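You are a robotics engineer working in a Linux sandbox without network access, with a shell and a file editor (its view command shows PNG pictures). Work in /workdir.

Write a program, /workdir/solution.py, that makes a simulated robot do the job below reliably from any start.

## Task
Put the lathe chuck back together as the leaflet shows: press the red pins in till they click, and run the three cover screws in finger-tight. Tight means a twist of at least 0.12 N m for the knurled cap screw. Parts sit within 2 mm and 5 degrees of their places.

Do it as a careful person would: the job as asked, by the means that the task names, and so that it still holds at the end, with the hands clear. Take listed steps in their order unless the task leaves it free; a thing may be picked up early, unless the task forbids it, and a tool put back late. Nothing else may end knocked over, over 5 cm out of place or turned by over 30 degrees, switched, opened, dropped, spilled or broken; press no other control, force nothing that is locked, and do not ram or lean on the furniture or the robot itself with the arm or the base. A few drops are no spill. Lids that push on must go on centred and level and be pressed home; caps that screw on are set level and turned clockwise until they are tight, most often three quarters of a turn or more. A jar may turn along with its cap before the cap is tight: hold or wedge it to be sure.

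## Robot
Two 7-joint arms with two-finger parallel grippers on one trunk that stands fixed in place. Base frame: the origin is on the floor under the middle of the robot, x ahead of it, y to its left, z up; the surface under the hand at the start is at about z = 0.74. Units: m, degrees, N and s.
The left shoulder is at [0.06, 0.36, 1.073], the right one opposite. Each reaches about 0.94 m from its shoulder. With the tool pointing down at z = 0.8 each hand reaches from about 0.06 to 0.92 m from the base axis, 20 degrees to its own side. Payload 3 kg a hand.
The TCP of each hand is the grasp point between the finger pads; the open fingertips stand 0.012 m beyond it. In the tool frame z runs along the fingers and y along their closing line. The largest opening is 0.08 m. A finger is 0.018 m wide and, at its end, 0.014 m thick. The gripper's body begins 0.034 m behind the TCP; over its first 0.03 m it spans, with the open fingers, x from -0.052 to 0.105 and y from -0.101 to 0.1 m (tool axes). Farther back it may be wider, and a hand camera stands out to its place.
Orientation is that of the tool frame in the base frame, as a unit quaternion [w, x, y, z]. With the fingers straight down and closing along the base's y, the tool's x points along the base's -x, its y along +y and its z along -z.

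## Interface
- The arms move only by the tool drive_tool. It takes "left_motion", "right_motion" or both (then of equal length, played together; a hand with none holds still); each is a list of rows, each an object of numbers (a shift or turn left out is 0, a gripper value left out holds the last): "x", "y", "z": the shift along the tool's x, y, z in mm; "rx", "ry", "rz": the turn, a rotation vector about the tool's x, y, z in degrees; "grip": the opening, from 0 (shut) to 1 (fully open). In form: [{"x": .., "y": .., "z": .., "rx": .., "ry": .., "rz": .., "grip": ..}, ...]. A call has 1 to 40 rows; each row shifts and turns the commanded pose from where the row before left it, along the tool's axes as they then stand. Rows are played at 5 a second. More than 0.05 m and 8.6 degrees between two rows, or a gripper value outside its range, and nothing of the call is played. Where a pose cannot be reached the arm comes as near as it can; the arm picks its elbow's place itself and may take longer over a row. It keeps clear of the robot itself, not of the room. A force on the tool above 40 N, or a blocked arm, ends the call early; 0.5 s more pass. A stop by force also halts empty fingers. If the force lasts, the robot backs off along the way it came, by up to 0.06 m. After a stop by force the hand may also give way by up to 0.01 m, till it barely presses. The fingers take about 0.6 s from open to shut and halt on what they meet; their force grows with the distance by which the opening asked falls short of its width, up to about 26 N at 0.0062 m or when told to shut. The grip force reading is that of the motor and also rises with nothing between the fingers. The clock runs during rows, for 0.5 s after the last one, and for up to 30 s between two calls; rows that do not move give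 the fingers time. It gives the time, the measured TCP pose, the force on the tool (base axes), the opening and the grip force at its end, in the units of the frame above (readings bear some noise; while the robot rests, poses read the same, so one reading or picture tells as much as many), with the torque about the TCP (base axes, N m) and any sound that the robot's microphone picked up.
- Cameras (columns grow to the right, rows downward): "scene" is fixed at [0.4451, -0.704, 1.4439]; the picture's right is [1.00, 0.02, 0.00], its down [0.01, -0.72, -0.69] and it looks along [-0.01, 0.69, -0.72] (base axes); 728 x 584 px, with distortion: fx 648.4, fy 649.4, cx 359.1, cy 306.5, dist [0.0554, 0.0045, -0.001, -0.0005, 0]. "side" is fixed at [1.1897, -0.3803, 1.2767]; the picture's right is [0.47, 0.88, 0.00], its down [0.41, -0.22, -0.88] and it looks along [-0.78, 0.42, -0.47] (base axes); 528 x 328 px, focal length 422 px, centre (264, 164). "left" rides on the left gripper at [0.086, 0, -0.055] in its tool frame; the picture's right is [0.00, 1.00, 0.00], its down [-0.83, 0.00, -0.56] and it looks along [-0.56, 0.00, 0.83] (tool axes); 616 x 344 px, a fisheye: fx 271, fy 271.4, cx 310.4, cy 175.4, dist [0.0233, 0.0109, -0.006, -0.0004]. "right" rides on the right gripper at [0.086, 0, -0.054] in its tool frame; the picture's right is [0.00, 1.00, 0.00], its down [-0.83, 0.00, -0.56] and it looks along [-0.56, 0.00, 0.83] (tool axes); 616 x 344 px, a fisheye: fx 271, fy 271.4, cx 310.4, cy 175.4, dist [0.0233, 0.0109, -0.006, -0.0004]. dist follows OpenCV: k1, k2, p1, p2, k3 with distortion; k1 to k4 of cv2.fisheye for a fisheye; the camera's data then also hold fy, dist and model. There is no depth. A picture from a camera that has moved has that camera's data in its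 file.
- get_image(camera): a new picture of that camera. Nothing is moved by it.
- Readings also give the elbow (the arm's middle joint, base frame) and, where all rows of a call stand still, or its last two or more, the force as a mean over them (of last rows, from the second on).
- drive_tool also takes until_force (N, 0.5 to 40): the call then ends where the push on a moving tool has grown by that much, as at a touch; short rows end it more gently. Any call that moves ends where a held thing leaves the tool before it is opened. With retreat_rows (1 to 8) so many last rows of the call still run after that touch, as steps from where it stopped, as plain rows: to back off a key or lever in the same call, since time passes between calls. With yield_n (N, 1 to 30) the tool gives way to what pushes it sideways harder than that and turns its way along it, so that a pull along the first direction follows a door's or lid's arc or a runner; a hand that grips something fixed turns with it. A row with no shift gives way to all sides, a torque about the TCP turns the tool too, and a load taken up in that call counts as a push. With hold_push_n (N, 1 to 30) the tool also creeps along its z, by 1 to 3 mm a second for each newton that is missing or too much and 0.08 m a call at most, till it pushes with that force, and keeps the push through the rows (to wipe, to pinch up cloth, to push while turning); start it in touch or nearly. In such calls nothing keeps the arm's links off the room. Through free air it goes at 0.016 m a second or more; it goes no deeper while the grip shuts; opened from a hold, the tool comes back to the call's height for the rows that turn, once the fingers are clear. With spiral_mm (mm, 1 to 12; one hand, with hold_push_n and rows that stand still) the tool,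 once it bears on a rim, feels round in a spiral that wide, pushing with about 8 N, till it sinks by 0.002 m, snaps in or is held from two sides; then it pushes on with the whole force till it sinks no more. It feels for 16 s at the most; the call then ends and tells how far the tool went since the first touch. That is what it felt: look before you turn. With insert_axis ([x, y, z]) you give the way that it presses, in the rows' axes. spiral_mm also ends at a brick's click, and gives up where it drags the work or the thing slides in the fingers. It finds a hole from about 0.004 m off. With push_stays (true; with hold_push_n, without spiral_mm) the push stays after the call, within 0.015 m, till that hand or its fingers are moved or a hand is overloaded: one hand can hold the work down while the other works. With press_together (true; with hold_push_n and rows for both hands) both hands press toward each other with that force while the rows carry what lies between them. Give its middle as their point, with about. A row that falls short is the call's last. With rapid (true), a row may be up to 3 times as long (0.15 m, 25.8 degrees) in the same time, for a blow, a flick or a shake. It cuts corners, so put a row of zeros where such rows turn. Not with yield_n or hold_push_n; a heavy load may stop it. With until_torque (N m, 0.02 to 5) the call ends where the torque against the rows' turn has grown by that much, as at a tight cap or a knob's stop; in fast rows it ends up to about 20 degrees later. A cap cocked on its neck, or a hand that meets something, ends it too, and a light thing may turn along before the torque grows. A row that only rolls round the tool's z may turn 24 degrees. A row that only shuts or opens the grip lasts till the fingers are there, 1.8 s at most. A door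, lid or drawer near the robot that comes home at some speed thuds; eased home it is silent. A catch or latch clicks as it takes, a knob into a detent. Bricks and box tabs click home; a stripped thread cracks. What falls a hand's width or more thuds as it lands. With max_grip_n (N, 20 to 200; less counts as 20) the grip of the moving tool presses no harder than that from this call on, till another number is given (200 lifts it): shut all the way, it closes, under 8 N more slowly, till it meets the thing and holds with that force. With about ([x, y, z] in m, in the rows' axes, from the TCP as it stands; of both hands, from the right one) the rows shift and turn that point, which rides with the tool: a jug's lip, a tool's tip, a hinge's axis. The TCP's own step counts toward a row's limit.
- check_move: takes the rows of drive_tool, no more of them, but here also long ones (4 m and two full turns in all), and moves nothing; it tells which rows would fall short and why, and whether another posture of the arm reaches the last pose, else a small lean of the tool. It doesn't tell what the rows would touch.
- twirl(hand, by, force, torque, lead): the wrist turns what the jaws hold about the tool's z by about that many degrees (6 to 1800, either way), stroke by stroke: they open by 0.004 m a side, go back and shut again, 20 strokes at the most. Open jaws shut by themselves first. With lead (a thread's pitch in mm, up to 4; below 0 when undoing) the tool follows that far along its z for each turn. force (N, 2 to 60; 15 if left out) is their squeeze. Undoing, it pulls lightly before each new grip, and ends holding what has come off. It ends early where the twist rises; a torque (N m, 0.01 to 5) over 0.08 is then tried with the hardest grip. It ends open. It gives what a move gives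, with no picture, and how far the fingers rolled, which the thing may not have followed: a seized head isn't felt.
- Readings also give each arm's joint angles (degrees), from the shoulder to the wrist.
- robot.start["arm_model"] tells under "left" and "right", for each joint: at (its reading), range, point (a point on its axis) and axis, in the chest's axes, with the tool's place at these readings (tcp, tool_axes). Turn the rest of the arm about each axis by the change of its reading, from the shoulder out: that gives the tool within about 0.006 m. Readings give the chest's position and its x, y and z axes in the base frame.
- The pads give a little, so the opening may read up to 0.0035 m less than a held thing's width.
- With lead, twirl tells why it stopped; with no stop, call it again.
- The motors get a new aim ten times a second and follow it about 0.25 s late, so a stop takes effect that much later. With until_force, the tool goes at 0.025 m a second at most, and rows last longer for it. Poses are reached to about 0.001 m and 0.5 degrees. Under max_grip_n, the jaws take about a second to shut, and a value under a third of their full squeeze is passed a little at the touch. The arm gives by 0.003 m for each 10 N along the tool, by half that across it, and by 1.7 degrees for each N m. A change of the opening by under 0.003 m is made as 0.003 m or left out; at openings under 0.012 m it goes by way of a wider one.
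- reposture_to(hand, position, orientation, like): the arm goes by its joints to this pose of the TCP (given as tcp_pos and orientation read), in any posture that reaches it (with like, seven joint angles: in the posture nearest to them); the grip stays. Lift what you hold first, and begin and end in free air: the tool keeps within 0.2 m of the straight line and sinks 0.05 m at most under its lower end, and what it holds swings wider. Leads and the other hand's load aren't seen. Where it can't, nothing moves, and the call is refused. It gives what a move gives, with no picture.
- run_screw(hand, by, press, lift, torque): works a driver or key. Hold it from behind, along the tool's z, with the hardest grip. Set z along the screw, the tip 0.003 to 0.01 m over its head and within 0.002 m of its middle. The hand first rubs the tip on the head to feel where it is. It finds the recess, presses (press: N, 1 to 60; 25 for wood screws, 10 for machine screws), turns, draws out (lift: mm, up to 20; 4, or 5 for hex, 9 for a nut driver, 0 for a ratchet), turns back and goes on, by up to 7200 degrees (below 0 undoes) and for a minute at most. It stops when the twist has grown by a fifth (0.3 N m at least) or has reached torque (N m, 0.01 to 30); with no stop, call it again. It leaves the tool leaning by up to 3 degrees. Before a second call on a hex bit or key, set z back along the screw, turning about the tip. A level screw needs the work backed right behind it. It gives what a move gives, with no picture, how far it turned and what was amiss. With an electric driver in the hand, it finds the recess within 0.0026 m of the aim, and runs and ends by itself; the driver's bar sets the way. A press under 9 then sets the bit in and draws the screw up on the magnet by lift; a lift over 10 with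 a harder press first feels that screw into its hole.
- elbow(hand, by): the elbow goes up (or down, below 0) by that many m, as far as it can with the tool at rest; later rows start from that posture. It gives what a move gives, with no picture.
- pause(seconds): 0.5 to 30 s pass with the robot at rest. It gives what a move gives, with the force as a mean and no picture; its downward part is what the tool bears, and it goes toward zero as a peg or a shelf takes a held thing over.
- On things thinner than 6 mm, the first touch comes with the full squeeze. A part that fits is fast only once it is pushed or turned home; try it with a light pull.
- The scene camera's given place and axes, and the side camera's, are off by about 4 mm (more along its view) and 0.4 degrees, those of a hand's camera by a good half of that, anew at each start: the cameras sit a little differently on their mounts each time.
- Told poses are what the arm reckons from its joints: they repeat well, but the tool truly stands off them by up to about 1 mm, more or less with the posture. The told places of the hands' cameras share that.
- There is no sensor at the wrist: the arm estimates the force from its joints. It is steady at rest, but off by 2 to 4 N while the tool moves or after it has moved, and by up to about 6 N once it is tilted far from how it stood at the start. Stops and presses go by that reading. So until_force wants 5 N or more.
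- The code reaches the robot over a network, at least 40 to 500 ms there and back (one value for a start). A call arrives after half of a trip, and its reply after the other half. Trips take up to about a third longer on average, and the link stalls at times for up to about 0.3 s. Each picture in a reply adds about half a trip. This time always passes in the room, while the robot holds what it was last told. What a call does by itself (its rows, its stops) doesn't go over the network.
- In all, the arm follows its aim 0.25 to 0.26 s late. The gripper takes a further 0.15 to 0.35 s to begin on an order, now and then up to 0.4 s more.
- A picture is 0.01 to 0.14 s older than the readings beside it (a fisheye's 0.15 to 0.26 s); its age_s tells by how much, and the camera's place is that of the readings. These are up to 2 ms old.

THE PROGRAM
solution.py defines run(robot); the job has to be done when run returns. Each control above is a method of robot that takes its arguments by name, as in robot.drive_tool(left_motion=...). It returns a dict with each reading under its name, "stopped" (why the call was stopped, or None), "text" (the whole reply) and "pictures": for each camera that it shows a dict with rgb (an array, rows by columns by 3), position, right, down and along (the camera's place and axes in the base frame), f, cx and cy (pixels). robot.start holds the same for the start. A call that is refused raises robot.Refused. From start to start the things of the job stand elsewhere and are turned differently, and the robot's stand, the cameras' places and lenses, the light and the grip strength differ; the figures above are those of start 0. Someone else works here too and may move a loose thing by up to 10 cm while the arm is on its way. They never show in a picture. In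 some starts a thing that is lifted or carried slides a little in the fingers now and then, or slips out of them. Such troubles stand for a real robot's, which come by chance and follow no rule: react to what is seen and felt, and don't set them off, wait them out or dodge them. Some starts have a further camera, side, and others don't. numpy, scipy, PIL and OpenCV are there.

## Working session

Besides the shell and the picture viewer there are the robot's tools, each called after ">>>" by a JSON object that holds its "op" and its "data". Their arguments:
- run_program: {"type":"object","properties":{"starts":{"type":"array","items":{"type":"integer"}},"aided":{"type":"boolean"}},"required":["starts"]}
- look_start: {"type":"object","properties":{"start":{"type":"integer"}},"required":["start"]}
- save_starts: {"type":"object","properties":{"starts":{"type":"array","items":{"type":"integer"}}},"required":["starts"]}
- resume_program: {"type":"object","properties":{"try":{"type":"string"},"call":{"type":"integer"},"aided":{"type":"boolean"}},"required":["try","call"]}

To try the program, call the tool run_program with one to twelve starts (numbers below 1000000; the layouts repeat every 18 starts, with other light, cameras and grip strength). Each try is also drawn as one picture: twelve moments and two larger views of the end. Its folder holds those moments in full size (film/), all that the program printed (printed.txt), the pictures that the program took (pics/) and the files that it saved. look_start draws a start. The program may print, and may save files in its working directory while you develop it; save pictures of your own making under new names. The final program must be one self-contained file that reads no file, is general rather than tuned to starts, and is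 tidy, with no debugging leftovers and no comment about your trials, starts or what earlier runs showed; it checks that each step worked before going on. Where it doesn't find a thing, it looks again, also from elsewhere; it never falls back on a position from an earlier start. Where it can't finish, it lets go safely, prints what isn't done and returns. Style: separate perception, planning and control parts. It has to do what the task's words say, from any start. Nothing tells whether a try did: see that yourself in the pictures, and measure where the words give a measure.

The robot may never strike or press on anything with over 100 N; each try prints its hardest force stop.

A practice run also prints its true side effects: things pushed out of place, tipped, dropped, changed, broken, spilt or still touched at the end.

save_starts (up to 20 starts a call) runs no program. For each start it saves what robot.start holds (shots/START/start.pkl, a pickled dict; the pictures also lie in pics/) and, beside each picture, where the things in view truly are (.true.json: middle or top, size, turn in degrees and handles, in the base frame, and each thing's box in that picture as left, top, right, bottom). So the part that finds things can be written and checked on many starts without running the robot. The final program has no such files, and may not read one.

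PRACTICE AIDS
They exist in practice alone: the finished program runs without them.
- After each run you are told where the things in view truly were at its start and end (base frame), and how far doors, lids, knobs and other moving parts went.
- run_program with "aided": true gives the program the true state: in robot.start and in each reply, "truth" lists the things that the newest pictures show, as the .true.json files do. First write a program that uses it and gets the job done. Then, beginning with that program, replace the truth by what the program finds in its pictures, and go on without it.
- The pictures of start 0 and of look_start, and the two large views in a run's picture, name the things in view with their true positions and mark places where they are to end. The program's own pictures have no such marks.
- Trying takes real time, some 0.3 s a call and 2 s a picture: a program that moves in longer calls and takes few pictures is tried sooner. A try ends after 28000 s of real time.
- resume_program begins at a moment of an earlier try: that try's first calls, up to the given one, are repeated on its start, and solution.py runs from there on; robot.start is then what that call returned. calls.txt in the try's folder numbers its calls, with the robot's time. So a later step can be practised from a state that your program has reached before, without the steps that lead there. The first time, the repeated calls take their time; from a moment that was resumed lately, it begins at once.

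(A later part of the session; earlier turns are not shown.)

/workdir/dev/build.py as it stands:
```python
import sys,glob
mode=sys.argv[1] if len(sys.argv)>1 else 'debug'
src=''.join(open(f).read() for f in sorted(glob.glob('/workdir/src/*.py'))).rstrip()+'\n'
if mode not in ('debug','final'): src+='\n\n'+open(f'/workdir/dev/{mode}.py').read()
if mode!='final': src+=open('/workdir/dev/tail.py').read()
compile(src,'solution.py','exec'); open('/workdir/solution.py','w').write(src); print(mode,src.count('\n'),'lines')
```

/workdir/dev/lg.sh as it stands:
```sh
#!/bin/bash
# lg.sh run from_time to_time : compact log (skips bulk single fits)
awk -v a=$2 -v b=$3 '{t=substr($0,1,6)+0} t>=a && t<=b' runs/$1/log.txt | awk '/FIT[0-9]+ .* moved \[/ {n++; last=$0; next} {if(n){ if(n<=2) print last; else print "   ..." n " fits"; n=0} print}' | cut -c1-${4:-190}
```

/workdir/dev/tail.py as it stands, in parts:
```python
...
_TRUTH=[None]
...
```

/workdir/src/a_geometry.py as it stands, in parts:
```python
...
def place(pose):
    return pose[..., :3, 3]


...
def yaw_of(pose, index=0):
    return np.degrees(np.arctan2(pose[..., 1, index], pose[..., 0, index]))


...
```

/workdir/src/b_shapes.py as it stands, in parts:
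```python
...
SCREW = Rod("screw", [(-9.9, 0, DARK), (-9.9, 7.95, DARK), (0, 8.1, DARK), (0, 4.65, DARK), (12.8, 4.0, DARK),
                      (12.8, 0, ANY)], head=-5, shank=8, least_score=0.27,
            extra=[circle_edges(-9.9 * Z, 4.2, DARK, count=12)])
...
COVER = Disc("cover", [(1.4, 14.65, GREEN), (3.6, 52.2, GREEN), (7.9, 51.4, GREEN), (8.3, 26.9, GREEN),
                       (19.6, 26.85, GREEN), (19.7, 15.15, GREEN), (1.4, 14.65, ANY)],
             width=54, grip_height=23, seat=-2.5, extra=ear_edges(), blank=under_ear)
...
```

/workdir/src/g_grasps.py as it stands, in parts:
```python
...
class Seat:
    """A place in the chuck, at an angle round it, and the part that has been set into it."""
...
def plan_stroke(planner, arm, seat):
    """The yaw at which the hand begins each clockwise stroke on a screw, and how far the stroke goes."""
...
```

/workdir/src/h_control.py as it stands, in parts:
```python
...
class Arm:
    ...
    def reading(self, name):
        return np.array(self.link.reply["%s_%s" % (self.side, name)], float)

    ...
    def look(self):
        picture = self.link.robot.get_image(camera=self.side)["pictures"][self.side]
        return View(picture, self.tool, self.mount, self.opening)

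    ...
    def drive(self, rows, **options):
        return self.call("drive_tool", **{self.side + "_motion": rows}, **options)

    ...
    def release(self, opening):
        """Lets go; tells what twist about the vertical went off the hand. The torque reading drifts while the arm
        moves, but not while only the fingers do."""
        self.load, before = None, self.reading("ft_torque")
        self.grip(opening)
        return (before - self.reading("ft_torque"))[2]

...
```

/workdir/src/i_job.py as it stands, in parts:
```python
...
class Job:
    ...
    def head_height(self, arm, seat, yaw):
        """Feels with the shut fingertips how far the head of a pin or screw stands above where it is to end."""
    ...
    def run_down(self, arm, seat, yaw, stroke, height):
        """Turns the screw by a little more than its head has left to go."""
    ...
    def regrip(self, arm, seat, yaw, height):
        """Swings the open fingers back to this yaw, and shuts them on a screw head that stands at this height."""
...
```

```bash
cd /workdir; grep -c heard runs/028_start3608/log.txt; grep heard runs/028_start360[28]/log.txt | cut -c1-170; dev/lg.sh 028_start3608 1020 1135 150
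```

```text
3
runs/028_start3602/log.txt: 346.8  #199 l m40 [580.7  50.  833.6] F [ 1.3 -0.1  1.1] w 0.0 j7 66 _force=34 heard: snap | stopped in row 20 (left hand): the force on the t
runs/028_start3602/log.txt: 423.9  #245 l m40 [490.6 102.  833.3] F [0.8 0.3 4.2] w 0.0 j7 -83 _force=34 heard: snap | STOP24
runs/028_start3602/log.txt: 538.6  #308 l m40 [490.8  -1.3 833.3] F [0.3 0.6 3.1] w 0.0 j7 77 _force=34 heard: snap | STOP27
runs/028_start3608/log.txt: 388.0  #192 l m40 [440.5 152.  833.4] F [-0.9  1.3  0.7] w 9.9 j7 -147 _force=34 heard: snap | stopped in row 16 (left hand): the force on the
runs/028_start3608/log.txt: 513.6  #254 l m40 [440.1  48.9 833.3] F [-1.7  1.3  4.9] w 0.0 j7 -42 _force=34 heard: snap | STOP23
runs/028_start3608/log.txt: 605.7  #300 l m40 [529.7 100.8 833.4] F [-3.9  0.3  1.8] w 0.0 j7 -25 _force=34 heard: snap | STOP24
1021.5  #500 l m12 [500.8  48.1 842.1] F [-1.1 -0.1  2.8] w 0.0 j7 -138 _force=7 STOP7
1023.0  #501 l m7 [500.7  48.2 842.1] F [-1.   0.4  1.5] w 0.0 j7 -138 _force=7 STOP4
1024.2  #502 l m2 [500.6  48.2 848.9] F [-3.  -0.1  1.3] w 0.0 j7 -138  
1024.2 NOTE height 4.62
1025.6  #503 l g [500.6  48.2 848.8] F [-3.   0.   1.2] w 22.9 j7 -138  
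1028.5  #504 l m10 [500.8  48.1 848.4] F [-2.6  0.4  1. ] w 22.9 j7 76  
1029.9  #505 l m3 [500.9  48.2 833.1] F [-1.7  0.5  1. ] w 22.9 j7 77  
1031.3  #506 l g [500.6  48.4 833.2] F [-2.4  0.6  1.9] w 14.8 j7 76  
1034.1  #507 l m10 [499.9  48.5 831.9] F [-5.1  1.   1.4] w 14.8 j7 -136 torque=0.5 
1035.5  #508 l g [500.5  47.4 832.9] F [-1.9 -0.8  1.6] w 22.9 j7 -136  
1038.5  #509 l m11 [500.5  47.9 832.2] F [-0.9  0.9  1.1] w 22.9 j7 77  
1040.0  #510 l g [500.6  48.3 832. ] F [-1.6  0.3  0.8] w 14.8 j7 77  
1043.2  #511 l m10 [500.2  48.4 830.6] F [-4.6  2.8  1.6] w 14.8 j7 -136 torque=0.5 
1044.9  #512 l g [500.7  47.6 831.6] F [-1.4  0.7  1.4] w 22.9 j7 -136  
1047.8  #513 l m11 [500.9  48.  831.3] F [-1.4  0.   0.6] w 22.9 j7 77  
1049.2  #514 l g [500.7  48.3 831.2] F [-1.6  1.1  0.6] w 14.8 j7 77  
1052.7  #515 l m10 [499.9  48.4 829.8] F [-4.1  2.6  0. ] w 14.8 j7 -136 torque=0.5 
1054.1  #516 l g [500.6  47.5 830.9] F [-1.3 -1.   0.3] w 22.9 j7 -135  
1056.8  #517 l m10 [500.7  48.2 830.9] F [-3.1  0.9  0.6] w 22.9 j7 78  
1058.0  #518 l m2 [500.5  48.2 829.2] F [-1.1 -0.6  1.9] w 22.9 j7 77  
1059.4  #519 l g [500.5  48.1 829.3] F [-1.  -0.8  2. ] w 15.1 j7 77  
1062.2  #520 l m10 [500.2  48.5 828. ] F [-2.5  3.1  2.3] w 14.8 j7 -136 torque=0.5 
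1064.0  #521 l g [500.2  48.3 828.3] F [ 0.  -0.4  2.2] w 22.9 j7 -136  
1067.1  #522 l m11 [500.1  47.6 828.3] F [-1.   0.9  1.2] w 22.9 j7 77  
1068.3  #523 l m2 [500.5  47.5 829.3] F [-2.1  0.   1. ] w 22.9 j7 77  
1069.7  #524 l m2 [499.8  48.6 829.1] F [-2.7 -1.2  1. ] w 22.9 j7 76  
1071.0  #525 l g [500.3  48.1 829.2] F [-1.1 -2.6  0.7] w 14.8 j7 76  
1074.2  #526 l m10 [500.3  48.5 827.8] F [-3.8 -1.4  1.5] w 14.8 j7 -136 torque=0.5 
1075.6  #527 l g [500.6  48.9 827.8] F [-1.1  0.4  2.1] w 22.9 j7 -136  
1078.6  #528 l m11 [500.9  50.  828.8] F [-1.5  1.1  0.8] w 22.9 j7 77  
1079.8  #529 l m2 [500.3  47.  828.6] F [-0.3  0.2  1.7] w 22.9 j7 77  
1081.0  #530 l m2 [499.7  47.9 828.7] F [0.  0.7 1.5] w 22.9 j7 77  
1082.2  #531 l m2 [500.8  48.4 829.6] F [-1.  -0.9  0.3] w 22.9 j7 77  
1083.6  #532 l g [500.6  48.6 829.7] F [-1.5  0.3  1. ] w 14.8 j7 77  
1087.7  #533 l m10 [500.4  48.3 829.2] F [-2.2  0.8  0.2] w 15.1 j7 -137 torque=0.5 
1089.4  #534 l g [500.4  48.3 829.2] F [-2.6  1.3  0.2] w 22.9 j7 -137  
1090.8  #535 l m3 [500.6  48.  848. ] F [-1.2  0.   1.3] w 22.9 j7 -138  
1092.0  #536 l m2 [500.5  47.8 849.1] F [-1.6  0.2  1.2] w 22.9 j7 -138  
1093.4  #537 l g [500.6  47.8 849.1] F [-1.3  0.4  0.5] w 0.0 j7 -138  
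1096.6  #538 l m12 [500.4  48.1 837. ] F [-3.  -0.7  2.5] w 0.0 j7 -137 _force=7 STOP12
1098.2  #539 l m4 [500.5  48.1 837. ] F [-3.  -1.3  1.9] w 0.0 j7 -137 _force=7 STOP4
1099.4  #540 l m2 [500.5  47.8 848.5] F [-1.5  0.1  2.2] w 0.0 j7 -138  
1099.4 NOTE height -0.48
1100.8  #541 l g [500.5  47.8 848.4] F [-1.5  0.2  2.2] w 22.9 j7 -138  
1103.8  #542 l m11 [500.5  48.4 849.1] F [-1.1  0.2  1.6] w 22.9 j7 77  
1105.3  #543 l m3 [501.2  47.6 828.3] F [-2.3  0.8  2.2] w 22.9 j7 78  
1106.5  #544 l m2 [500.4  48.2 828.3] F [-2.7  0.4  1.4] w 22.9 j7 78  
1107.7  #545 l g [500.3  48.3 828.2] F [-2.4  0.2  1.4] w 14.8 j7 78  
1111.3  #546 l m14 [500.4  48.5 828.2] F [-2.2  0.   0.6] w 15.1 j7 26  
1113.0  #547 l g [500.4  48.5 828.2] F [-2.2  0.2  0.6] w 23.1 j7 26  
1113.0 NOTE twist 0.05
1114.4  #548 l m3 [500.   48.6 828.2] F [-1.1 -0.3  0.9] w 23.1 j7 78  
1115.8  #549 l g [500.2  48.2 828.2] F [ 0.1 -1.   1.1] w 15.1 j7 77  
1119.4  #550 l m14 [500.4  48.5 828.2] F [-1.8 -0.6  0.4] w 15.1 j7 26  
1120.8  #551 l g [500.5  48.5 828.2] F [-1.8 -0.3  0.4] w 23.1 j7 26  
1120.8 NOTE twist 0.08
1122.2  #552 l m3 [499.5  48.2 828.7] F [-1.1  1.3  0.6] w 23.1 j7 79  
1123.4  #553 l m2 [501.   48.1 828. ] F [-1.4  0.1  0.7] w 23.1 j7 77  
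1124.8  #554 l g [500.8  48.4 828. ] F [-1.  -0.2  0.9] w 14.8 j7 77  
1128.4  #555 l m14 [501.1  47.8 828. ] F [-0.3 -1.1  1.7] w 15.1 j7 27  
1130.1  #556 l g [501.1  47.8 828. ] F [-0.9 -0.6  1.7] w 23.1 j7 27  
1130.1 NOTE twist 0.05
1131.5  #557 l m3 [501.3  48.5 827.6] F [-2.1  0.8  1.5] w 23.1 j7 78  
1132.8  #558 l m2 [500.   47.4 827.9] F [-2.6  1.   2.6] w 23.1 j7 78  
1134.1  #559 l m2 [499.9  48.4 828.2] F [-3.3  0.3  0.6] w 23.1 j7 78  
```

```bash
cd /workdir; cat dev/x_tq.py; ls dev; ls runs | tail -20; ls runs/028_start3608 runs/028_start3608/film; head -c 1500 runs/028_start3608/calls.txt
```

```text
def run(robot):
    job=Job(robot); job.seats=[Seat(COVER,60),Seat(SCREW,60),Seat(SCREW,180)]
    def probe(arm,seat):
        yaw,stroke=plan_stroke(job.planner,arm,seat)
        out=job.head_height(arm,seat,yaw_of(arm.tool)); print(arm.side,'felt',round(out,2),'stroke',stroke)
        tz=lambda: arm.reading('ft_torque')[2]
        def go(steps,**k):
            job.regrip(arm,seat,downward(place(seat.pose(arm.chuck,max(out-1.5,-0.8)))+HEAD_GRIP*Z,yaw))
            st=arm.drive([{'rz':s} for s in steps],**k); t1=tz(); turned=(yaw+10-yaw_of(arm.tool))%360-10
            arm.release(seat.release_opening); return t1-tz(),st,turned
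        kinds={'2x6':[2]*6,'taper':[4,4,3,2,1,1,.5,.5,.3,.3],'0.5':[3,3]+[.5]*8,'1':[3,3]+[1]*6}
        for state in ('free','seated'):
            for n,steps in kinds.items():
                r=[go(steps) for i in range(5)]; out-=sum(x[2] for x in r)*1.5/360*(state=='free')
                print(state,n,np.round([x[0] for x in r],2))
            if state=='free':
                for i in range(4): go([24]*10); out-=1
                out=0
        for tq in (0.2,0.25,0.3,0.4):
            r=[go([6]*8,until_torque=tq) for i in range(4)]
            print('until',tq,[(int(x[2]),'S' if x[1] else '-',round(float(x[0]),2)) for x in r])
        print('felt',round(job.head_height(arm,seat,yaw_of(arm.tool)),2))
    job.run_screw_in=probe
    job.run()
b1.py
ba1.npy
ba1.py
build.py
cam0.py
chucks.pkl
close.pkl
col1.py
core.py
e1.py
e10.py
e2.py
e3.py
e4.py
e5.py
e6.py
e7.py
e8.py
e9.py
ed.py
h1.py
h2.py
h3.py
h4.py
h5.pkl
h5.py
h6.py
h7.py
h8.py
held.pkl
k1.py
k2.py
k3.py
k4.py
k4a.txt
k4b.txt
k5.py
k6.py
k7.py
k8.py
k9.py
lay.py
lg.sh
lib0.py
lib1.py
m.png
m1.png
m2.png
me1.py
me2.py
mock.py
montage.py
p1.py
p2.out
p2.py
p2a.out
p2a.txt
p2b.out
p2b.txt
p3.py
pin21.pkl
q1.py
q2.py
q3.py
q4.py
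q5.py
q6.py
s1.py
s2.py
show.py
solution_022.py
solution_028.py
t1.py
t2.py
t3.py
t4.py
t5.py
t6.py
t7.py
t8.py
t9.py
tail.py
u1.py
vf.py
x1.py
x2.py
x3.py
x_tq.py
022_start1806
022_start1807
022_start1809
022_start1811
022_start1812
022_start1815
022_start1816
022_start1817
023_start1817
024_start1817
025_start1811
025_start1817
026_start1811
026_start1817
027_start1800
027_start1817
028_start3602
028_start3604
028_start3608
028_start3610
runs/028_start3608:
calls.txt
film
film.png
log.txt
pics
printed.txt
rec.pkl
solution.py

runs/028_start3608/film:
00_0s.png
01_115s.png
02_235s.png
03_576s.png
04_989s.png
05_1502s.png
06_2049s.png
07_2794s.png
08_3437s.png
09_4227s.png
10_4934s.png
11_5986s.png
1 1.1 s drive_tool
2 2.3 s drive_tool
3 5.0 s reposture_to
4 6.7 s reposture_to
5 7.0 s get_image
6 10.0 s reposture_to
7 10.3 s get_image
8 14.2 s reposture_to
9 16.2 s reposture_to
10 16.6 s get_image
11 19.5 s reposture_to
12 19.8 s get_image
13 32.0 s reposture_to
14 32.4 s get_image
15 35.8 s reposture_to
16 36.1 s get_image
17 40.0 s reposture_to
18 42.5 s reposture_to
19 42.8 s get_image
20 46.4 s reposture_to
21 46.6 s get_image
22 49.1 s reposture_to
23 49.4 s get_image
24 53.6 s reposture_to
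25 53.9 s get_image
26 57.3 s drive_tool
27 61.3 s reposture_to
28 61.6 s get_image
29 64.2 s drive_tool
30 66.2 s drive_tool
31 67.6 s drive_tool
32 69.3 s drive_tool
33 70.8 s drive_tool
34 73.0 s reposture_to
35 74.9 s drive_tool
36 75.2 s get_image
37 76.7 s drive_tool
38 77.9 s drive_tool
39 83.1 s drive_tool
40 84.5 s drive_tool
41 86.3 s drive_tool
42 88.3 s drive_tool
43 89.7 s drive_tool
44 91.1 s drive_tool
45 94.0 s reposture_to
46 94.3 s get_image
47 99.6 s reposture_to
48 99.9 s get_image
49 102.8 s drive_tool
50 107.9 s reposture_to
51 108.2 s get_image
52 111.0 s drive_tool
53 113.1 s drive_tool
54 115.0 s drive_tool
55 116.8 s drive_tool
56 119.4 s reposture_to
57 120.8 s drive_tool
58 121.0 s get_image
59 122.5 s drive_tool
60 123.8 s drive_tool
61 126.9 s drive_tool
62 128.4 s drive_tool
63 130.2 s drive_tool
64 131.9 s drive_tool
65 133.3 s drive_tool
66 136.1 s reposture_to
67 138.8 s reposture_to
68 139.2 s get_image
69 142.6 s reposture_to
70 143.0 s get_im
```

```bash
cd /workdir; for r in runs/02[3-7]_*; do echo "== $r"; head -c 1500 $r/printed.txt; done; grep -rh -i "twirl\|twist" runs/00*/printed.txt | head -8 | cut -c1-300
```

```text
== runs/023_start1817
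start 25:-0.20(0.0,z828.9)
13:-0.20(0.0,z829.0) 2:-0.10(0.0,z829.1) -9:-0.18(0.0,z828.9) -20:-0.14(0.0,z828.8) -32:-0.27(0.0,z828.8) -44:0.07(0.0,z829.3) -56:-0.06(0.0,z829.0) -67:-0.14(0.0,z828.8) -79:-0.13(0.0,z828.7) -91:-0.11(0.0,z828.8) -103:-0.17(0.0,z829.0) -115:-0.08(0.0,z828.8) -127:-0.18(0.0,z828.7) -138:-0.26(0.0,z828.8) -150:-0.11(0.0,z828.7) -162:-0.09(0.0,z828.6) -174:-0.22(0.0,z828.9) -186:-0.15(0.0,z828.7)
open -186:-0.12(22.0,z829.3)
back 26:0.05(23.1,z828.8)
shut 25:0.08(0.0,z828.7)
13:-0.05(0.0,z828.8) 2:0.14(0.0,z829.1) -9:-0.30(0.0,z828.9) -21:-0.15(0.0,z828.7) -32:0.00(0.0,z828.7) -44:-0.08(0.0,z829.0) -56:-0.10(0.0,z828.6) -67:-0.12(0.0,z828.7) -79:-0.12(0.0,z828.9) -91:-0.04(0.0,z829.2) -103:-0.08(0.0,z829.3) -115:-0.19(0.0,z829.1) -127:-0.07(0.0,z828.7) -138:-0.29(0.0,z828.9) -150:-0.12(0.0,z828.9) -162:-0.18(0.0,z829.0) -174:-0.21(0.0,z829.1) -186:-0.25(0.0,z829.1)
open -186:-0.06(21.8,z829.4)
back 26:-0.25(23.1,z829.1)
shut 25:-0.30(0.0,z828.7)
13:-0.12(0.0,z829.0) 2:-0.21(0.0,z829.6) -9:-0.01(0.0,z829.2) -20:-0.05(0.0,z829.1) -32:-0.24(0.0,z829.3) -44:-0.11(0.0,z829.5) -56:-0.02(0.0,z829.4) -67:-0.15(0.0,z829.3) -79:-0.27(0.0,z829.5) -91:-0.10(0.0,z828.7) -103:-0.14(0.0,z828.8) -115:-0.26(0.0,z828.9) -127:-0.17(0.0,z828.7) -138:-0.17(0.0,z828.7) -150:-0.24(0.0,z829.1) -162:0.03(0.0,z829.0) -174:-0.23(0.0,z829.3) -186:-0.05(0.0,z829.3)
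open -186:-0.15(21.3,z830.3)
back 26:-0.01(23.1,z828.9)
shut 26:0.00(0.0,z828.9)
cpu 0 calls 0 pics 0
== runs/024_start1817
start 37:0.00
rest 37:0.00 37:-0.02 37:-0.01 37:-0.02 37:0.01 37:-0.02
pause 37:-0.02 37:-0.01 37:-0.02 37:0.00 37:0.00 37:-0.01
steps 25:0.01 13:-0.22 1:-0.11 -10:-0.20 -22:-0.21 -34:-0.13 -46:0.05 -58:-0.05 -70:-0.16 -82:-0.08
steps+rest -70:-0.30 -58:-0.04 -46:-0.10 -34:0.10 -22:-0.18 -10:-0.05 1:-0.17 13:-0.10 25:-0.07 37:-0.07
rest 37:-0.09 37:-0.08 37:-0.06 37:-0.10 37:-0.08 37:-0.06
0.05 -22:-0.17 8:-0.21S -42:-0.34 -42:-0.09 8:-0.15S 9:-0.13S -32:-0.13S -42:-0.20
0.08 -42:-0.01 -42:-0.14 -30:-0.24S 13:-0.12S -42:-0.09 6:-0.19S -14:-0.16S 14:-0.04S
0.12 -41:-0.16 2:0.03S 3:-0.17S -42:-0.07 -34:-0.19S -41:-0.19 8:-0.16S -41:-0.24
0.15 -15:-0.09S 3:0.01S -42:-0.22 -1:-0.06S -42:-0.13 -41:-0.06 9:-0.10S -36:-0.07S
0.2 -42:-0.22 -42:-0.26 -41:-0.08 -41:-0.18 -41:-0.05 -42:-0.16 -41:-0.07 -42:-0.12
time: 213.9
left_tcp_pos: [0.4835, 0.0376, 1.0372]
left_orientation: [-0.003, 0.635, 0.772, -0.006]
left_force: [-0.7, 1.2, -0.4]
left_ft_torque: [-0.09, -0.08, -0.12]
left_width: 0.0801
left_grip_force: 0.0
left_joint angles: [19.2, -0.4, 17.9, 124.1, 0.9, 56.6, -42.4]
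left_elbow: [0.1239, 0.3109, 1.3898]
right_tcp_pos: [0.382, -0.3469, 1.1065]
right_orientation: [-0.003, 0.0, 1.0, 0.001]
right_force: [0.3, -0.4, -0.9]
right_ft_torque: [0.07, -0.18, -0.01]
right_width: 0.0801
right_grip_force: 0.0
right_joint angles: [2.5, -42.9, -0.2, 151.9, 0.0, 71.4, 2.3]
right_elbow: [-0.0949, -0.3671, 1.361]
left joints allow a turn about the tool's z of: [160.0, -160.0]
chest position: [-0== runs/025_start1811
felt 6.44
 480 w14.4 before 0.14 end 0.20 rest 0.20 open 0.14 rest 0.15  twist 0.06 0.05  []
 721 w14.4 before 0.25 end 0.14 rest 0.17 open 0.14 rest 0.13  twist 0.00 0.04  []
 961 w14.7 before 0.10 end 0.09 rest 0.06 open 0.07 rest 0.08  twist 0.02 -0.02  []
1201 w14.7 before 0.04 end 0.01 rest 0.05 open 0.06 rest 0.07  twist -0.05 -0.02  []
1441 w14.4 before 0.07 end 0.15 rest 0.12 open 0.04 rest 0.06  twist 0.11 0.06  []
1489 w14.7 before 0.03 end 0.22 rest 0.16 open 0.20 rest 0.19  twist 0.02 -0.03  []
1537 w14.4 before 0.14 end 0.06 rest 0.04 open 0.08 rest 0.06  twist -0.02 -0.02  []
1549 w14.4 before 0.01 end 0.19 rest 0.14 open 0.04 rest 0.03  twist 0.15 0.11  []
1560 w14.4 before 0.05 end 0.27 rest 0.23 open 0.09 rest 0.08  twist 0.18 0.15  []
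1572 w14.4 before 0.12 end 0.20 rest 0.18 open 0.03 rest 0.03  twist 0.17 0.15  []
felt 0.43
Setback with the screw: it is not where it was seen.
felt 6.84
 480 w14.7 before 0.13 end 0.12 rest 0.15 open 0.17 rest 0.16  twist -0.05 -0.01  []
 720 w14.7 before 0.01 end -0.02 rest -0.02 open 0.00 rest -0.02  twist -0.02 0.00  []
 960 w14.7 before -0.06 end 0.09 rest 0.10 open 0.11 rest 0.11  twist -0.02 -0.01  []
1201 w14.7 before 0.09 end 0.09 rest 0.12 open 0.12 rest 0.11  twist -0.03 0.01  []
1440 w14.7 before 0.08 end 0.21 rest 0.24 open 0.05 rest 0.06  twist 0.16 0.18  []
1488 w15.0 before -0.02 end 0.08 rest 0.04 open 0.05 rest 0.07  twist 0.03 -0.03  []
1537 w15.0 before 0.01 end 0.09 rest 0.04 open 0.06 rest 0.04  twist 0.== runs/025_start1817
felt 7.78
 480 w13.4 before -0.05 end -0.04 rest -0.02 open -0.07 rest -0.09  twist 0.03 0.07  []
 720 w13.4 before -0.02 end -0.03 rest -0.03 open -0.16 rest -0.17  twist 0.13 0.14  []
 961 w13.4 before -0.12 end -0.08 rest 0.02 open 0.05 rest 0.07  twist -0.13 -0.05  []
1201 w13.4 before -0.14 end -0.06 rest -0.05 open -0.06 rest -0.06  twist 0.00 0.01  []
1442 w13.4 before -0.22 end -0.23 rest -0.22 open -0.26 rest -0.27  twist 0.03 0.05  []
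1490 w13.4 before -0.15 end -0.27 rest -0.32 open -0.21 rest -0.22  twist -0.06 -0.10  []
1539 w14.7 before -0.23 end -0.26 rest -0.29 open -0.17 rest -0.19  twist -0.09 -0.10  []
1551 w14.7 before -0.19 end -0.14 rest -0.18 open -0.13 rest -0.13  twist -0.01 -0.05  []
1563 w14.7 before -0.09 end -0.14 rest -0.22 open -0.16 rest -0.16  twist 0.02 -0.06  []
1575 w14.7 before -0.24 end -0.24 rest -0.24 open -0.22 rest -0.22  twist -0.02 -0.02  []
felt -0.84
felt 7.37
 480 w15.4 before 0.07 end -0.23 rest -0.22 open -0.22 rest -0.22  twist -0.01 0.00  []
 721 w15.2 before -0.09 end -0.08 rest -0.08 open -0.16 rest -0.15  twist 0.08 0.07  []
 961 w15.2 before -0.07 end -0.24 rest -0.26 open -0.23 rest -0.26  twist -0.01 0.00  []
1202 w15.2 before -0.11 end -0.10 rest -0.09 open -0.11 rest -0.10  twist 0.01 0.01  []
1442 w15.2 before 0.06 end -0.23 rest -0.24 open -0.23 rest -0.24  twist 0.00 0.00  []
1490 w15.2 before -0.19 end -0.13 rest -0.16 open -0.15 rest -0.14  twist 0.02 -0.02  []
1539 w15.4 before -0.22 end -0.11 rest -0.13 open -0== runs/026_start1811
left felt 5.07 stroke 240
(66.0, [0.807, 0.83], 0.818)
 480 +240 w15.0 g39 z831.9 twist -0.03 (-175.0, [0.806, 0.829], 0.817)  
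 720 +240 w15.0 g39 z830.9 twist 0.06 (-56.0, [0.805, 0.828], 0.816)  
 961 +240 w15.0 g39 z830.2 twist -0.02 (64.0, [0.804, 0.827], 0.815)  
1201 +240 w14.7 g39 z829.3 twist 0.03 (-177.0, [0.803, 0.826], 0.814)  
1261 +59 w14.7 g39 z828.4 twist -0.07 (123.0, [0.803, 0.826], 0.814)  
1322 +60 w14.7 g39 z827.8 twist -0.02 (63.0, [0.802, 0.825], 0.814)  
1381 +59 w14.7 g39 z827.4 twist 0.00 (3.0, [0.802, 0.825], 0.814)  
1441 +59 w14.7 g39 z828.3 twist 0.21 (-53.0, [0.802, 0.825], 0.813)  
1501 +60 w15.0 g39 z828.8 twist 0.16 (-55.0, [0.802, 0.825], 0.813)  
1561 +60 w15.0 g39 z828.4 twist 0.11 (-55.0, [0.802, 0.825], 0.813)  
1621 +59 w15.0 g38 z829.0 twist 0.16 (-56.0, [0.802, 0.825], 0.813)  
1633 +11 w15.0 g39 z828.6 twist 0.20 (-56.0, [0.802, 0.825], 0.813)  
1644 +11 w14.7 g38 z828.5 twist 0.20 (-57.0, [0.802, 0.825], 0.813)  
1656 +11 w14.7 g40 z828.3 twist 0.27 (-57.0, [0.802, 0.825], 0.813)  
1668 +11 w14.7 g39 z829.2 twist 0.19 (-58.0, [0.802, 0.825], 0.813)  
1679 +11 w14.7 g40 z828.9 twist 0.23 (-58.0, [0.802, 0.825], 0.813)  
felt -0.02
left felt 5.18 stroke 240
(54.0, [0.807, 0.83], 0.818)
 480 +240 w14.4 g39 z831.5 twist -0.04 (173.0, [0.806, 0.829], 0.817)  
 721 +240 w14.7 g39 z831.1 twist 0.08 (-67.0, [0.805, 0.828], 0.816)  
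 961 +240 w14.4 g39 z830.0 twist -0.03 (52.0, [0.804, 0.827], 0.815)  
1201 +240 w14.7 g38 z828.9 twist -0.04 == runs/026_start1817
left felt 4.69 stroke 240
(78.0, [0.807, 0.83], 0.818)
 480 +240 w15.2 g27 z831.6 twist 0.01 (-163.0, [0.806, 0.829], 0.817)  
 720 +240 w15.2 g26 z830.5 twist 0.01 (-43.0, [0.805, 0.828], 0.816)  
 961 +240 w15.2 g27 z829.4 twist -0.01 (76.0, [0.804, 0.827], 0.815)  
1202 +240 w15.0 g27 z828.9 twist -0.22 (-164.0, [0.803, 0.826], 0.814)  
1262 +60 w15.0 g27 z828.5 twist -0.03 (136.0, [0.803, 0.826], 0.814)  
1322 +60 w15.0 g28 z828.2 twist -0.01 (76.0, [0.802, 0.825], 0.814)  
1382 +60 w15.0 g27 z828.1 twist -0.02 (16.0, [0.802, 0.825], 0.814)  
1442 +59 w15.0 g27 z828.1 twist 0.13 (-40.0, [0.802, 0.825], 0.814)  
1501 +59 w15.2 g27 z828.6 twist 0.06 (-41.0, [0.802, 0.825], 0.814)  
1561 +59 w15.2 g27 z828.7 twist 0.06 (-42.0, [0.802, 0.825], 0.813)  
1621 +59 w15.2 g27 z828.6 twist 0.08 (-42.0, [0.802, 0.825], 0.813)  
1632 +11 w15.2 g27 z828.7 twist 0.13 (-43.0, [0.802, 0.825], 0.813)  
1644 +11 w15.2 g27 z828.7 twist 0.19 (-43.0, [0.802, 0.825], 0.813)  
1655 +11 w15.0 g27 z828.6 twist 0.21 (-43.0, [0.802, 0.825], 0.813)  
1667 +12 w15.0 g27 z829.5 twist 0.13 (-44.0, [0.802, 0.825], 0.813)  
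1679 +11 w15.0 g27 z829.4 twist 0.22 (-44.0, [0.802, 0.825], 0.813)  
felt 0.02
left felt 4.75 stroke 240
(-124.0, [0.807, 0.83], 0.818)
 480 +240 w14.7 g27 z831.6 twist -0.01 (-4.0, [0.806, 0.829], 0.817)  
 720 +239 w14.7 g27 z830.6 twist -0.01 (116.0, [0.805, 0.828], 0.816)  
 960 +240 w14.7 g27 z829.7 twist 0.04 (-124.0, [0.804, 0.827], 0.815)  
1200 +239 w14.7 g27 z829.0 twist -0== runs/027_start1800
right felt 4.61 stroke 240
free 2x6 [ 0.    0.01 -0.02 -0.03  0.07]
free taper [ 0.    0.07  0.01  0.03 -0.02]
free 0.5 [0.01 0.01 0.01 0.02 0.01]
free 1 [ 0.01  0.    0.    0.   -0.01]
seated 2x6 [0.14 0.13 0.18 0.03 0.19]
seated taper [0.08 0.17 0.15 0.2  0.06]
seated 0.5 [0.15 0.18 0.23 0.13 0.19]
seated 1 [0.15 0.19 0.17 0.16 0.22]
until 0.2 [(5, 'S', -0.06), (47, '-', 0.02), (14, 'S', -0.03), (9, 'S', -0.07)]
until 0.25 [(10, 'S', -0.02), (48, '-', 0.05), (43, 'S', -0.09), (8, 'S', 0.0)]
until 0.3 [(47, '-', 0.0), (47, '-', -0.01), (47, '-', 0.09), (47, '-', 0.08)]
until 0.4 [(47, '-', 0.05), (48, '-', 0.09), (47, '-', 0.1), (48, '-', 0.07)]
felt 0.19
left felt 4.73 stroke 240
free 2x6 [ 0.01  0.01  0.02 -0.01  0.01]
free taper [ 0.02  0.01 -0.01 -0.04 -0.01]
free 0.5 [0.02 0.02 0.01 0.02 0.02]
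free 1 [0.01 0.02 0.01 0.   0.01]
seated 2x6 [0.16 0.14 0.1  0.19 0.13]
seated taper [0.1  0.15 0.09 0.13 0.14]
seated 0.5 [0.18 0.12 0.18 0.19 0.16]
seated 1 [0.14 0.19 0.13 0.2  0.15]
until 0.2 [(12, 'S', -0.01), (18, 'S', -0.02), (8, 'S', -0.02), (5, 'S', 0.0)]
until 0.25 [(7, 'S', -0.05), (6, 'S', 0.0), (47, '-', 0.1), (15, 'S', 0.03)]
until 0.3 [(48, '-', 0.1), (48, '-', 0.1), (48, '-', -0.04), (48, '-', 0.09)]
until 0.4 [(48, '-', 0.06), (48, '-', -0.08), (48, '-', -0.01), (47, '-', -0.01)]
felt 0.22
The chuck is together: the pins are pressed home and the screws are tight.
cpu 43 calls 709 pics 33
== runs/027_start1817
Setback with the screw: it has been moved.
left felt 4.46 stroke 240
free 2x6 [-0.01 -0.08 -0.01  0.03 -0.01]
free taper [ 0.01  0.01  0.    0.01 -0.11]
free 0.5 [ 0.08  0.01  0.02 -0.01 -0.01]
free 1 [ 0.    0.01 -0.04 -0.04 -0.01]
seated 2x6 [0.14 0.07 0.05 0.07 0.24]
seated taper [0.03 0.07 0.12 0.08 0.2 ]
seated 0.5 [0.14 0.16 0.12 0.13 0.11]
seated 1 [0.08 0.15 0.11 0.09 0.07]
until 0.2 [(28, 'S', -0.01), (22, 'S', -0.1), (48, '-', 0.05), (26, 'S', -0.08)]
until 0.25 [(47, '-', 0.02), (13, 'S', -0.04), (25, 'S', -0.07), (26, 'S', -0.02)]
until 0.3 [(48, '-', 0.04), (27, 'S', -0.05), (30, 'S', -0.06), (47, '-', 0.04)]
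until 0.4 [(47, '-', 0.15), (48, '-', 0.26), (47, '-', 0.13), (48, '-', -0.06)]
felt -0.13
left felt 4.55 stroke 240
free 2x6 [ 0.01  0.02 -0.02  0.01  0.  ]
free taper [ 0.    0.03 -0.01  0.    0.07]
free 0.5 [ 0.01 -0.02  0.   -0.01  0.01]
free 1 [-0.03 -0.06  0.03  0.   -0.01]
seated 2x6 [ 0.23  0.1   0.09 -0.05  0.25]
seated taper [0.15 0.1  0.12 0.14 0.17]
seated 0.5 [0.05 0.12 0.03 0.09 0.11]
seated 1 [0.13 0.06 0.14 0.21 0.13]
until 0.2 [(20, 'S', -0.03), (16, 'S', -0.04), (25, 'S', -0.02), (2, 'S', -0.05)]
until 0.25 [(26, 'S', -0.01), (15, 'S', 0.02), (19, 'S', 0.01), (48, '-', 0.05)]
until 0.3 [(29, 'S', -0.05), (8, 'S', -0.08), (22, 'S', -0.09), (48, '-', 0.01)]
until 0.4 [(21, 'S', -0.01), (21, 'S', 0.04), (48, '-', 0.05), (48, '-', -0.04)]
felt -0.06
The chuck is together: the pins are pressed home and the screws are tight.
cpu 47 calls 701 picstwirl [0.4602, 0.1004, 0.8312] F [-1.7, 2.4, -1.1] T [-0.39, -0.28, -0.08] w 0.025 g 0.0 t 351.9 ['fingers rolled: 720.0', 'strokes: 5']
twirl [0.4592, 0.1003, 0.8288] F [0.5, 3.0, -1.3] T [-0.5, -0.04, -0.15] w 0.025 g 0.0 t 401.4 ['fingers rolled: 720.0', 'strokes: 5']
twirl [0.4603, 0.1014, 0.8329] F [-0.4, 0.5, -0.8] T [-0.13, -0.04, -0.12] w 0.025 g 0.0 t 466.4 ['fingers rolled: 501.0', 'strokes: 8']
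twirl [0.4603, 0.1015, 0.8329] F [-0.4, 0.7, -0.8] T [-0.13, 0.03, -0.15] w 0.015 g 17.6 t 494.9 ['fingers rolled: 2.0', 'strokes: 5', 'stopped: the arm has no room for the strokes']
```

```bash
cd /workdir; grep -E "NOTE (twist|height)|SETBACK" runs/028_start3608/log.txt | awk '{ if($3=="twist") printf "%s ", $4; else if ($3=="height") printf "\n[%s h%s] ", $1,$4; else printf "\n%s", $0}' | tail -n 6; echo; dev/lg.sh 028_start3604 590 680 170
```

```text
[5414.6 h-0.01] 0.04 0.14 0.04 0.07 0.1 0.11 0.03 0.07 0.11 0.1 0.07 
[5521.1 h0.02] 0.02 0.05 0.0 0.11 0.07 0.1 0.11 0.12 -0.02 0.07 0.11 
[5622.1 h-0.28] 0.14 0.09 0.07 0.12 0.03 0.06 0.08 0.02 0.07 0.06 0.09 
5718.4 SETBACK it does not get tight
[5818.6 h5.05] 
[5891.6 h0.14] 0.05 0.12 0.06 0.11 0.07 -0.03 0.13 0.08 0.06 0.19 
 590.9  #298 l m2 [540.2 -51.8 842.8] F [-1.1  0.7 -1.9] w 0.0 j7 18  
 592.3  #299 l m3 [540.2 -51.9 868. ] F [-0.9 -0.6 -0.1] w 0.0 j7 18  
 593.9  #300 l g [540.1 -52.  868.1] F [-1.  -0.6  0. ] w 79.8 j7 18  
 595.7  #301 l J [687.1 332.4 854.4] F [ 0.  -1.1 -0.8] w 79.8 [  5  30  -2 110   2  40  31]  
 599.5  #303 l J [694.3 360.2 854.2] F [ 1.1 -1.1 -1.3] w 79.8 [  2  31  -2 108   2  40 -61]  
 599.5 FIT301 cover pics [302, 304] at [705.24 341.91 739.84] axis [-0.01  0.01  1.  ] score 0.36  
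 605.4  #305 l g [694.3 360.1 854.1] F [ 1.  -1.2 -1.3] w 73.7 j7 -60  
 606.7  #306 l J [705.4 341.7 808.4] F [-0.6 -0.3 -1.9] w 73.7 [  2  38  -1 105   1  37 -62]  
 606.7 FIT302 cover pics [307] at [705.14 341.89 740.22] axis [-0.    0.01  1.  ] score 0.33 moved [-0.09 -0.03  0.22 -0.39 -0.27 -0.34]
 609.7  #308 l m9 [705.7 341.7 772.9] F [-1.1 -1.3 -0.1] w 73.7 j7 -61 _force=10 
 611.7  #309 l m6 [704.3 342.5 762.9] F [-0.6 -0.3 -0.2] w 73.7 j7 -61 _force=8 
 613.6  #310 l g [704.6 342.5 763. ] F [ 0.3  0.2 -0.9] w 54.0 j7 -61  
 615.4  #311 l m5 [704.9 341.4 807.6] F [-0.6  0.4 -2.8] w 54.0 j7 -61  
 617.1  #312 l m3 [704.7 341.8 833.5] F [-1.1  0.5 -3.6] w 54.0 j7 -61  
 618.8  #313 l J [569.5   0.3 877.2] F [-1.7 -0.5 -2.3] w 53.6 [ 21  28  15 111 -10  42 -78]  
 620.1  #314 l m3 [571.4   1.1 852.4] F [-1.3  0.8 -2.8] w 53.6 j7 -77  
   ...6 fits
 621.9  #316 l m2 [569.9   1.  849.4] F [-0.2  1.  -2. ] w 53.6 j7 -77  
 623.1  #317 l m2 [570.1   0.2 846.7] F [-0.8  0.4 -2.5] w 53.6 j7 -76  
 625.8  #318 l m8 [570.4   0.5 833. ] F [-0.2 -0.6 -2.4] w 53.6 j7 -76 _force=8 STOP8
 627.3  #319 l m3 [570.5   0.5 832.9] F [-2.1  0.7  3.7] w 53.6 j7 -76 _force=8 
 629.1  #320 l g [570.6   0.5 833.1] F [-0.3 -0.6  0.1] w 60.4 j7 -76  
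 630.5  #321 l m3 [571.2   0.8 849.1] F [-1.2  0.8 -1.4] w 60.4 j7 -77  
 631.8  #322 l m3 [571.3   1.1 878.1] F [-1.2 -0.1 -2.9] w 60.4 j7 -78  
 633.3  #323 l g [571.3   1.  878. ] F [-1.2  0.  -3.1] w 80.2 j7 -78  
 634.6  #324 l J [575.6   8.8 895.7] F [ 0.3 -0.7 -0.6] w 80.2 [ 20  26  15 111 -10  44 -79]  
 638.5  #326 l J [560.7   4.7 895.1] F [-1.5 -0.1 -1.2] w 80.2 [ 22  25  14 113  -8  43  10]  
 638.5 FIT309 cover pics [325, 327] at [570.37  -0.3  807.27] axis [0. 0. 1.] score 0.38  
 638.5 NOTE cover [-0.02 -0.62 -0.47  0.39  0.09 -4.36]
 638.5 SETBACK it does not lie in its place
 645.5  #328 l J [ 399.2  470.  1050.5] F [ 0.9 -1.2 -1.2] w 80.2 [ -7 -34 -10 154  -7  59 -12]  
 647.7  #329 l J [ 482.1  199.1 1065.5] F [-1.9  0.5  0.1] w 80.2 [  8  -5  10 122   7  81  16]  
 651.1  #331 l J [ 722.3  329.7 1065.6] F [-1.1 -0.7 -0.9] w 80.2 [  1  38   3  61  -1 101   3]  
 655.2  #333 l J [ 400.2  470.3 1049.8] F [-0.8 -0.6  0.5] w 80.2 [ -8 -33 -10 154  -6  59 -12]  
 657.0  #334 r g [ 399.7 -470.2 1049.6] F [-2.   0.9 -1.4] w 80.2 j7 -12  
 659.1  #335 r J [ 480.6 -198.5 1065. ] F [ 0.1 -1.3 -0.5] w 80.2 [  8  -5  10 122   7  82  16]  
 662.4  #337 r J [ 720.6 -329.1 1065.4] F [-1.8  1.  -0.6] w 80.2 [  0  37   3  63  -1 100   3]  
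 662.4 FIT310 leaflet pics [330, 332, 336, 338] at [837.31 -13.24 741.2 ] axis [0. 0. 1.] score 0.43  
 662.4 FIT311 block pics [330, 332, 336, 338] at [ 562.22 -256.06  739.97] axis [-0. -0.  1.] score 0.55  
 669.4  #339 r J [568.9 -22.7 920.1] F [-1.3  1.9 -1.1] w 80.2 [ 19  22  16 113  -8  46 -51]  
 673.2  #341 r J [592.8  -1.8 919.5] F [-1.8  0.7 -2.4] w 80.2 [  21   27   15  106   -9   49 -140]  
 673.2 FIT312 cover pics [340, 342] at [571.16  -0.25 806.91] axis [ 0. -0.  1.] score 0.35  
 673.2 SETBACK no hand can get at the cover
```

```bash
cd /workdir; cat > dev/x_tq2.py <<'E'
def run(robot):
    job=Job(robot); job.seats=[Seat(COVER,60),Seat(SCREW,180)]
    def probe(arm,seat):
        yaw,stroke=plan_stroke(job.planner,arm,seat)
        out=job.head_height(arm,seat,yaw_of(arm.tool)); print(arm.side,'felt',round(out,2),'stroke',stroke)
        job.run_down(arm,seat,yaw,stroke,out)
        out=job.head_height(arm,seat,yaw_of(arm.tool)); print('felt',round(out,2))
        def tr():
            arm.look(); return [t['yaw'] for t in _TRUTH[0] if 'screw' in t['name'] and t['centre'][2]>0.8] if _TRUTH[0] else None
        def go(start,total):
            job.regrip(arm,seat,yaw-start,out-0.9); g=float(arm.reading('grip_force')); w0=arm.opening
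            end=[.5]*8 if total>4 else [total/8]*8; rest=total-sum(end); n=int(np.ceil(rest/6))
            arm.drive([{'rz':s} for s in ([rest/n]*n if n else [])+end]); w=arm.opening
            ph=(yaw+10-yaw_of(arm.tool))%360-10
            return ph,arm.release(seat.release_opening),w,g
        for start in (0,10,20):
            r=[go(start,t) for t in (2,4,7,10,13,16,19,22,25,28,31,34,40,46,52,58)]
            print('start',start,'g',r[0][3],tr(),' '.join('%d:%.2f/%.1f'%x[:3] for x in r))
        for tq in (0.12,0.15,0.2,0.3):
            job.regrip(arm,seat,yaw-60,out-0.9)
            try:
                r=robot.twirl(hand=arm.side,by=40,force=60,torque=tq,lead=1.5); job.left.link.reply=r
                print('twirl',tq,[l for l in r['text'].split('\n') if l and not l.startswith(('left','right','chest'))],np.round(arm.joints),np.round(place(arm.tool),1),tr())
            except robot.Refused as e: print('refused',e)
    job.run_screw_in=probe
    job.run()
E
python dev/build.py x_tq2; grep -n "yaw'" -r shots/0/pics/000_left.true.json | head -2; head -c 300 shots/0/pics/000_left.true.json
```

```text
x_tq2 2054 lines
{"time_s": 0.0, "things": [{"name": "scroll gear", "centre": [0.609, 0.278, 0.752], "size": [0.099, 0.099, 0.024], "yaw": 50.0, "tilt": 0, "foot_top_z": [0.74, 0.764], "box": [339, 49, 406, 114]}, {"name": "thrust ring", "centre": [0.364, 0.267, 0.744], "size": [0.052, 0.052, 0.008], "yaw": 50.0, "t
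```

```bash
cd /workdir; grep -n "_TRUTH\[0\]" dev/*.py | head; sed -i "s/for t in _TRUTH\[0\] if 'screw'/for t in (_TRUTH[0]['things'] if isinstance(_TRUTH[0],dict) else _TRUTH[0]) if 'screw'/" dev/x_tq2.py; python dev/build.py x_tq2
```

```text
dev/solution_022.py:1978:    r=self.link.robot.get_image(camera=self.side); _TRUTH[0]=r.get('truth')
dev/solution_022.py:1984:    _REC['views'].append(dict(call=_N[0],tool=tool,opening=opening,told=np.array([picture[k] for k in ('right','down','along','position')]),truth=_TRUTH[0]))
dev/solution_028.py:1997:    r=self.link.robot.get_image(camera=self.side); _TRUTH[0]=r.get('truth')
dev/solution_028.py:2003:    _REC['views'].append(dict(call=_N[0],tool=tool,opening=opening,told=np.array([picture[k] for k in ('right','down','along','position')]),truth=_TRUTH[0]))
dev/tail.py:27:    r=self.link.robot.get_image(camera=self.side); _TRUTH[0]=r.get('truth')
dev/tail.py:33:    _REC['views'].append(dict(call=_N[0],tool=tool,opening=opening,told=np.array([picture[k] for k in ('right','down','along','position')]),truth=_TRUTH[0]))
dev/x_tq2.py:9:            arm.look(); return [t['yaw'] for t in _TRUTH[0] if 'screw' in t['name'] and t['centre'][2]>0.8] if _TRUTH[0] else None
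x_tq2 2054 lines
```

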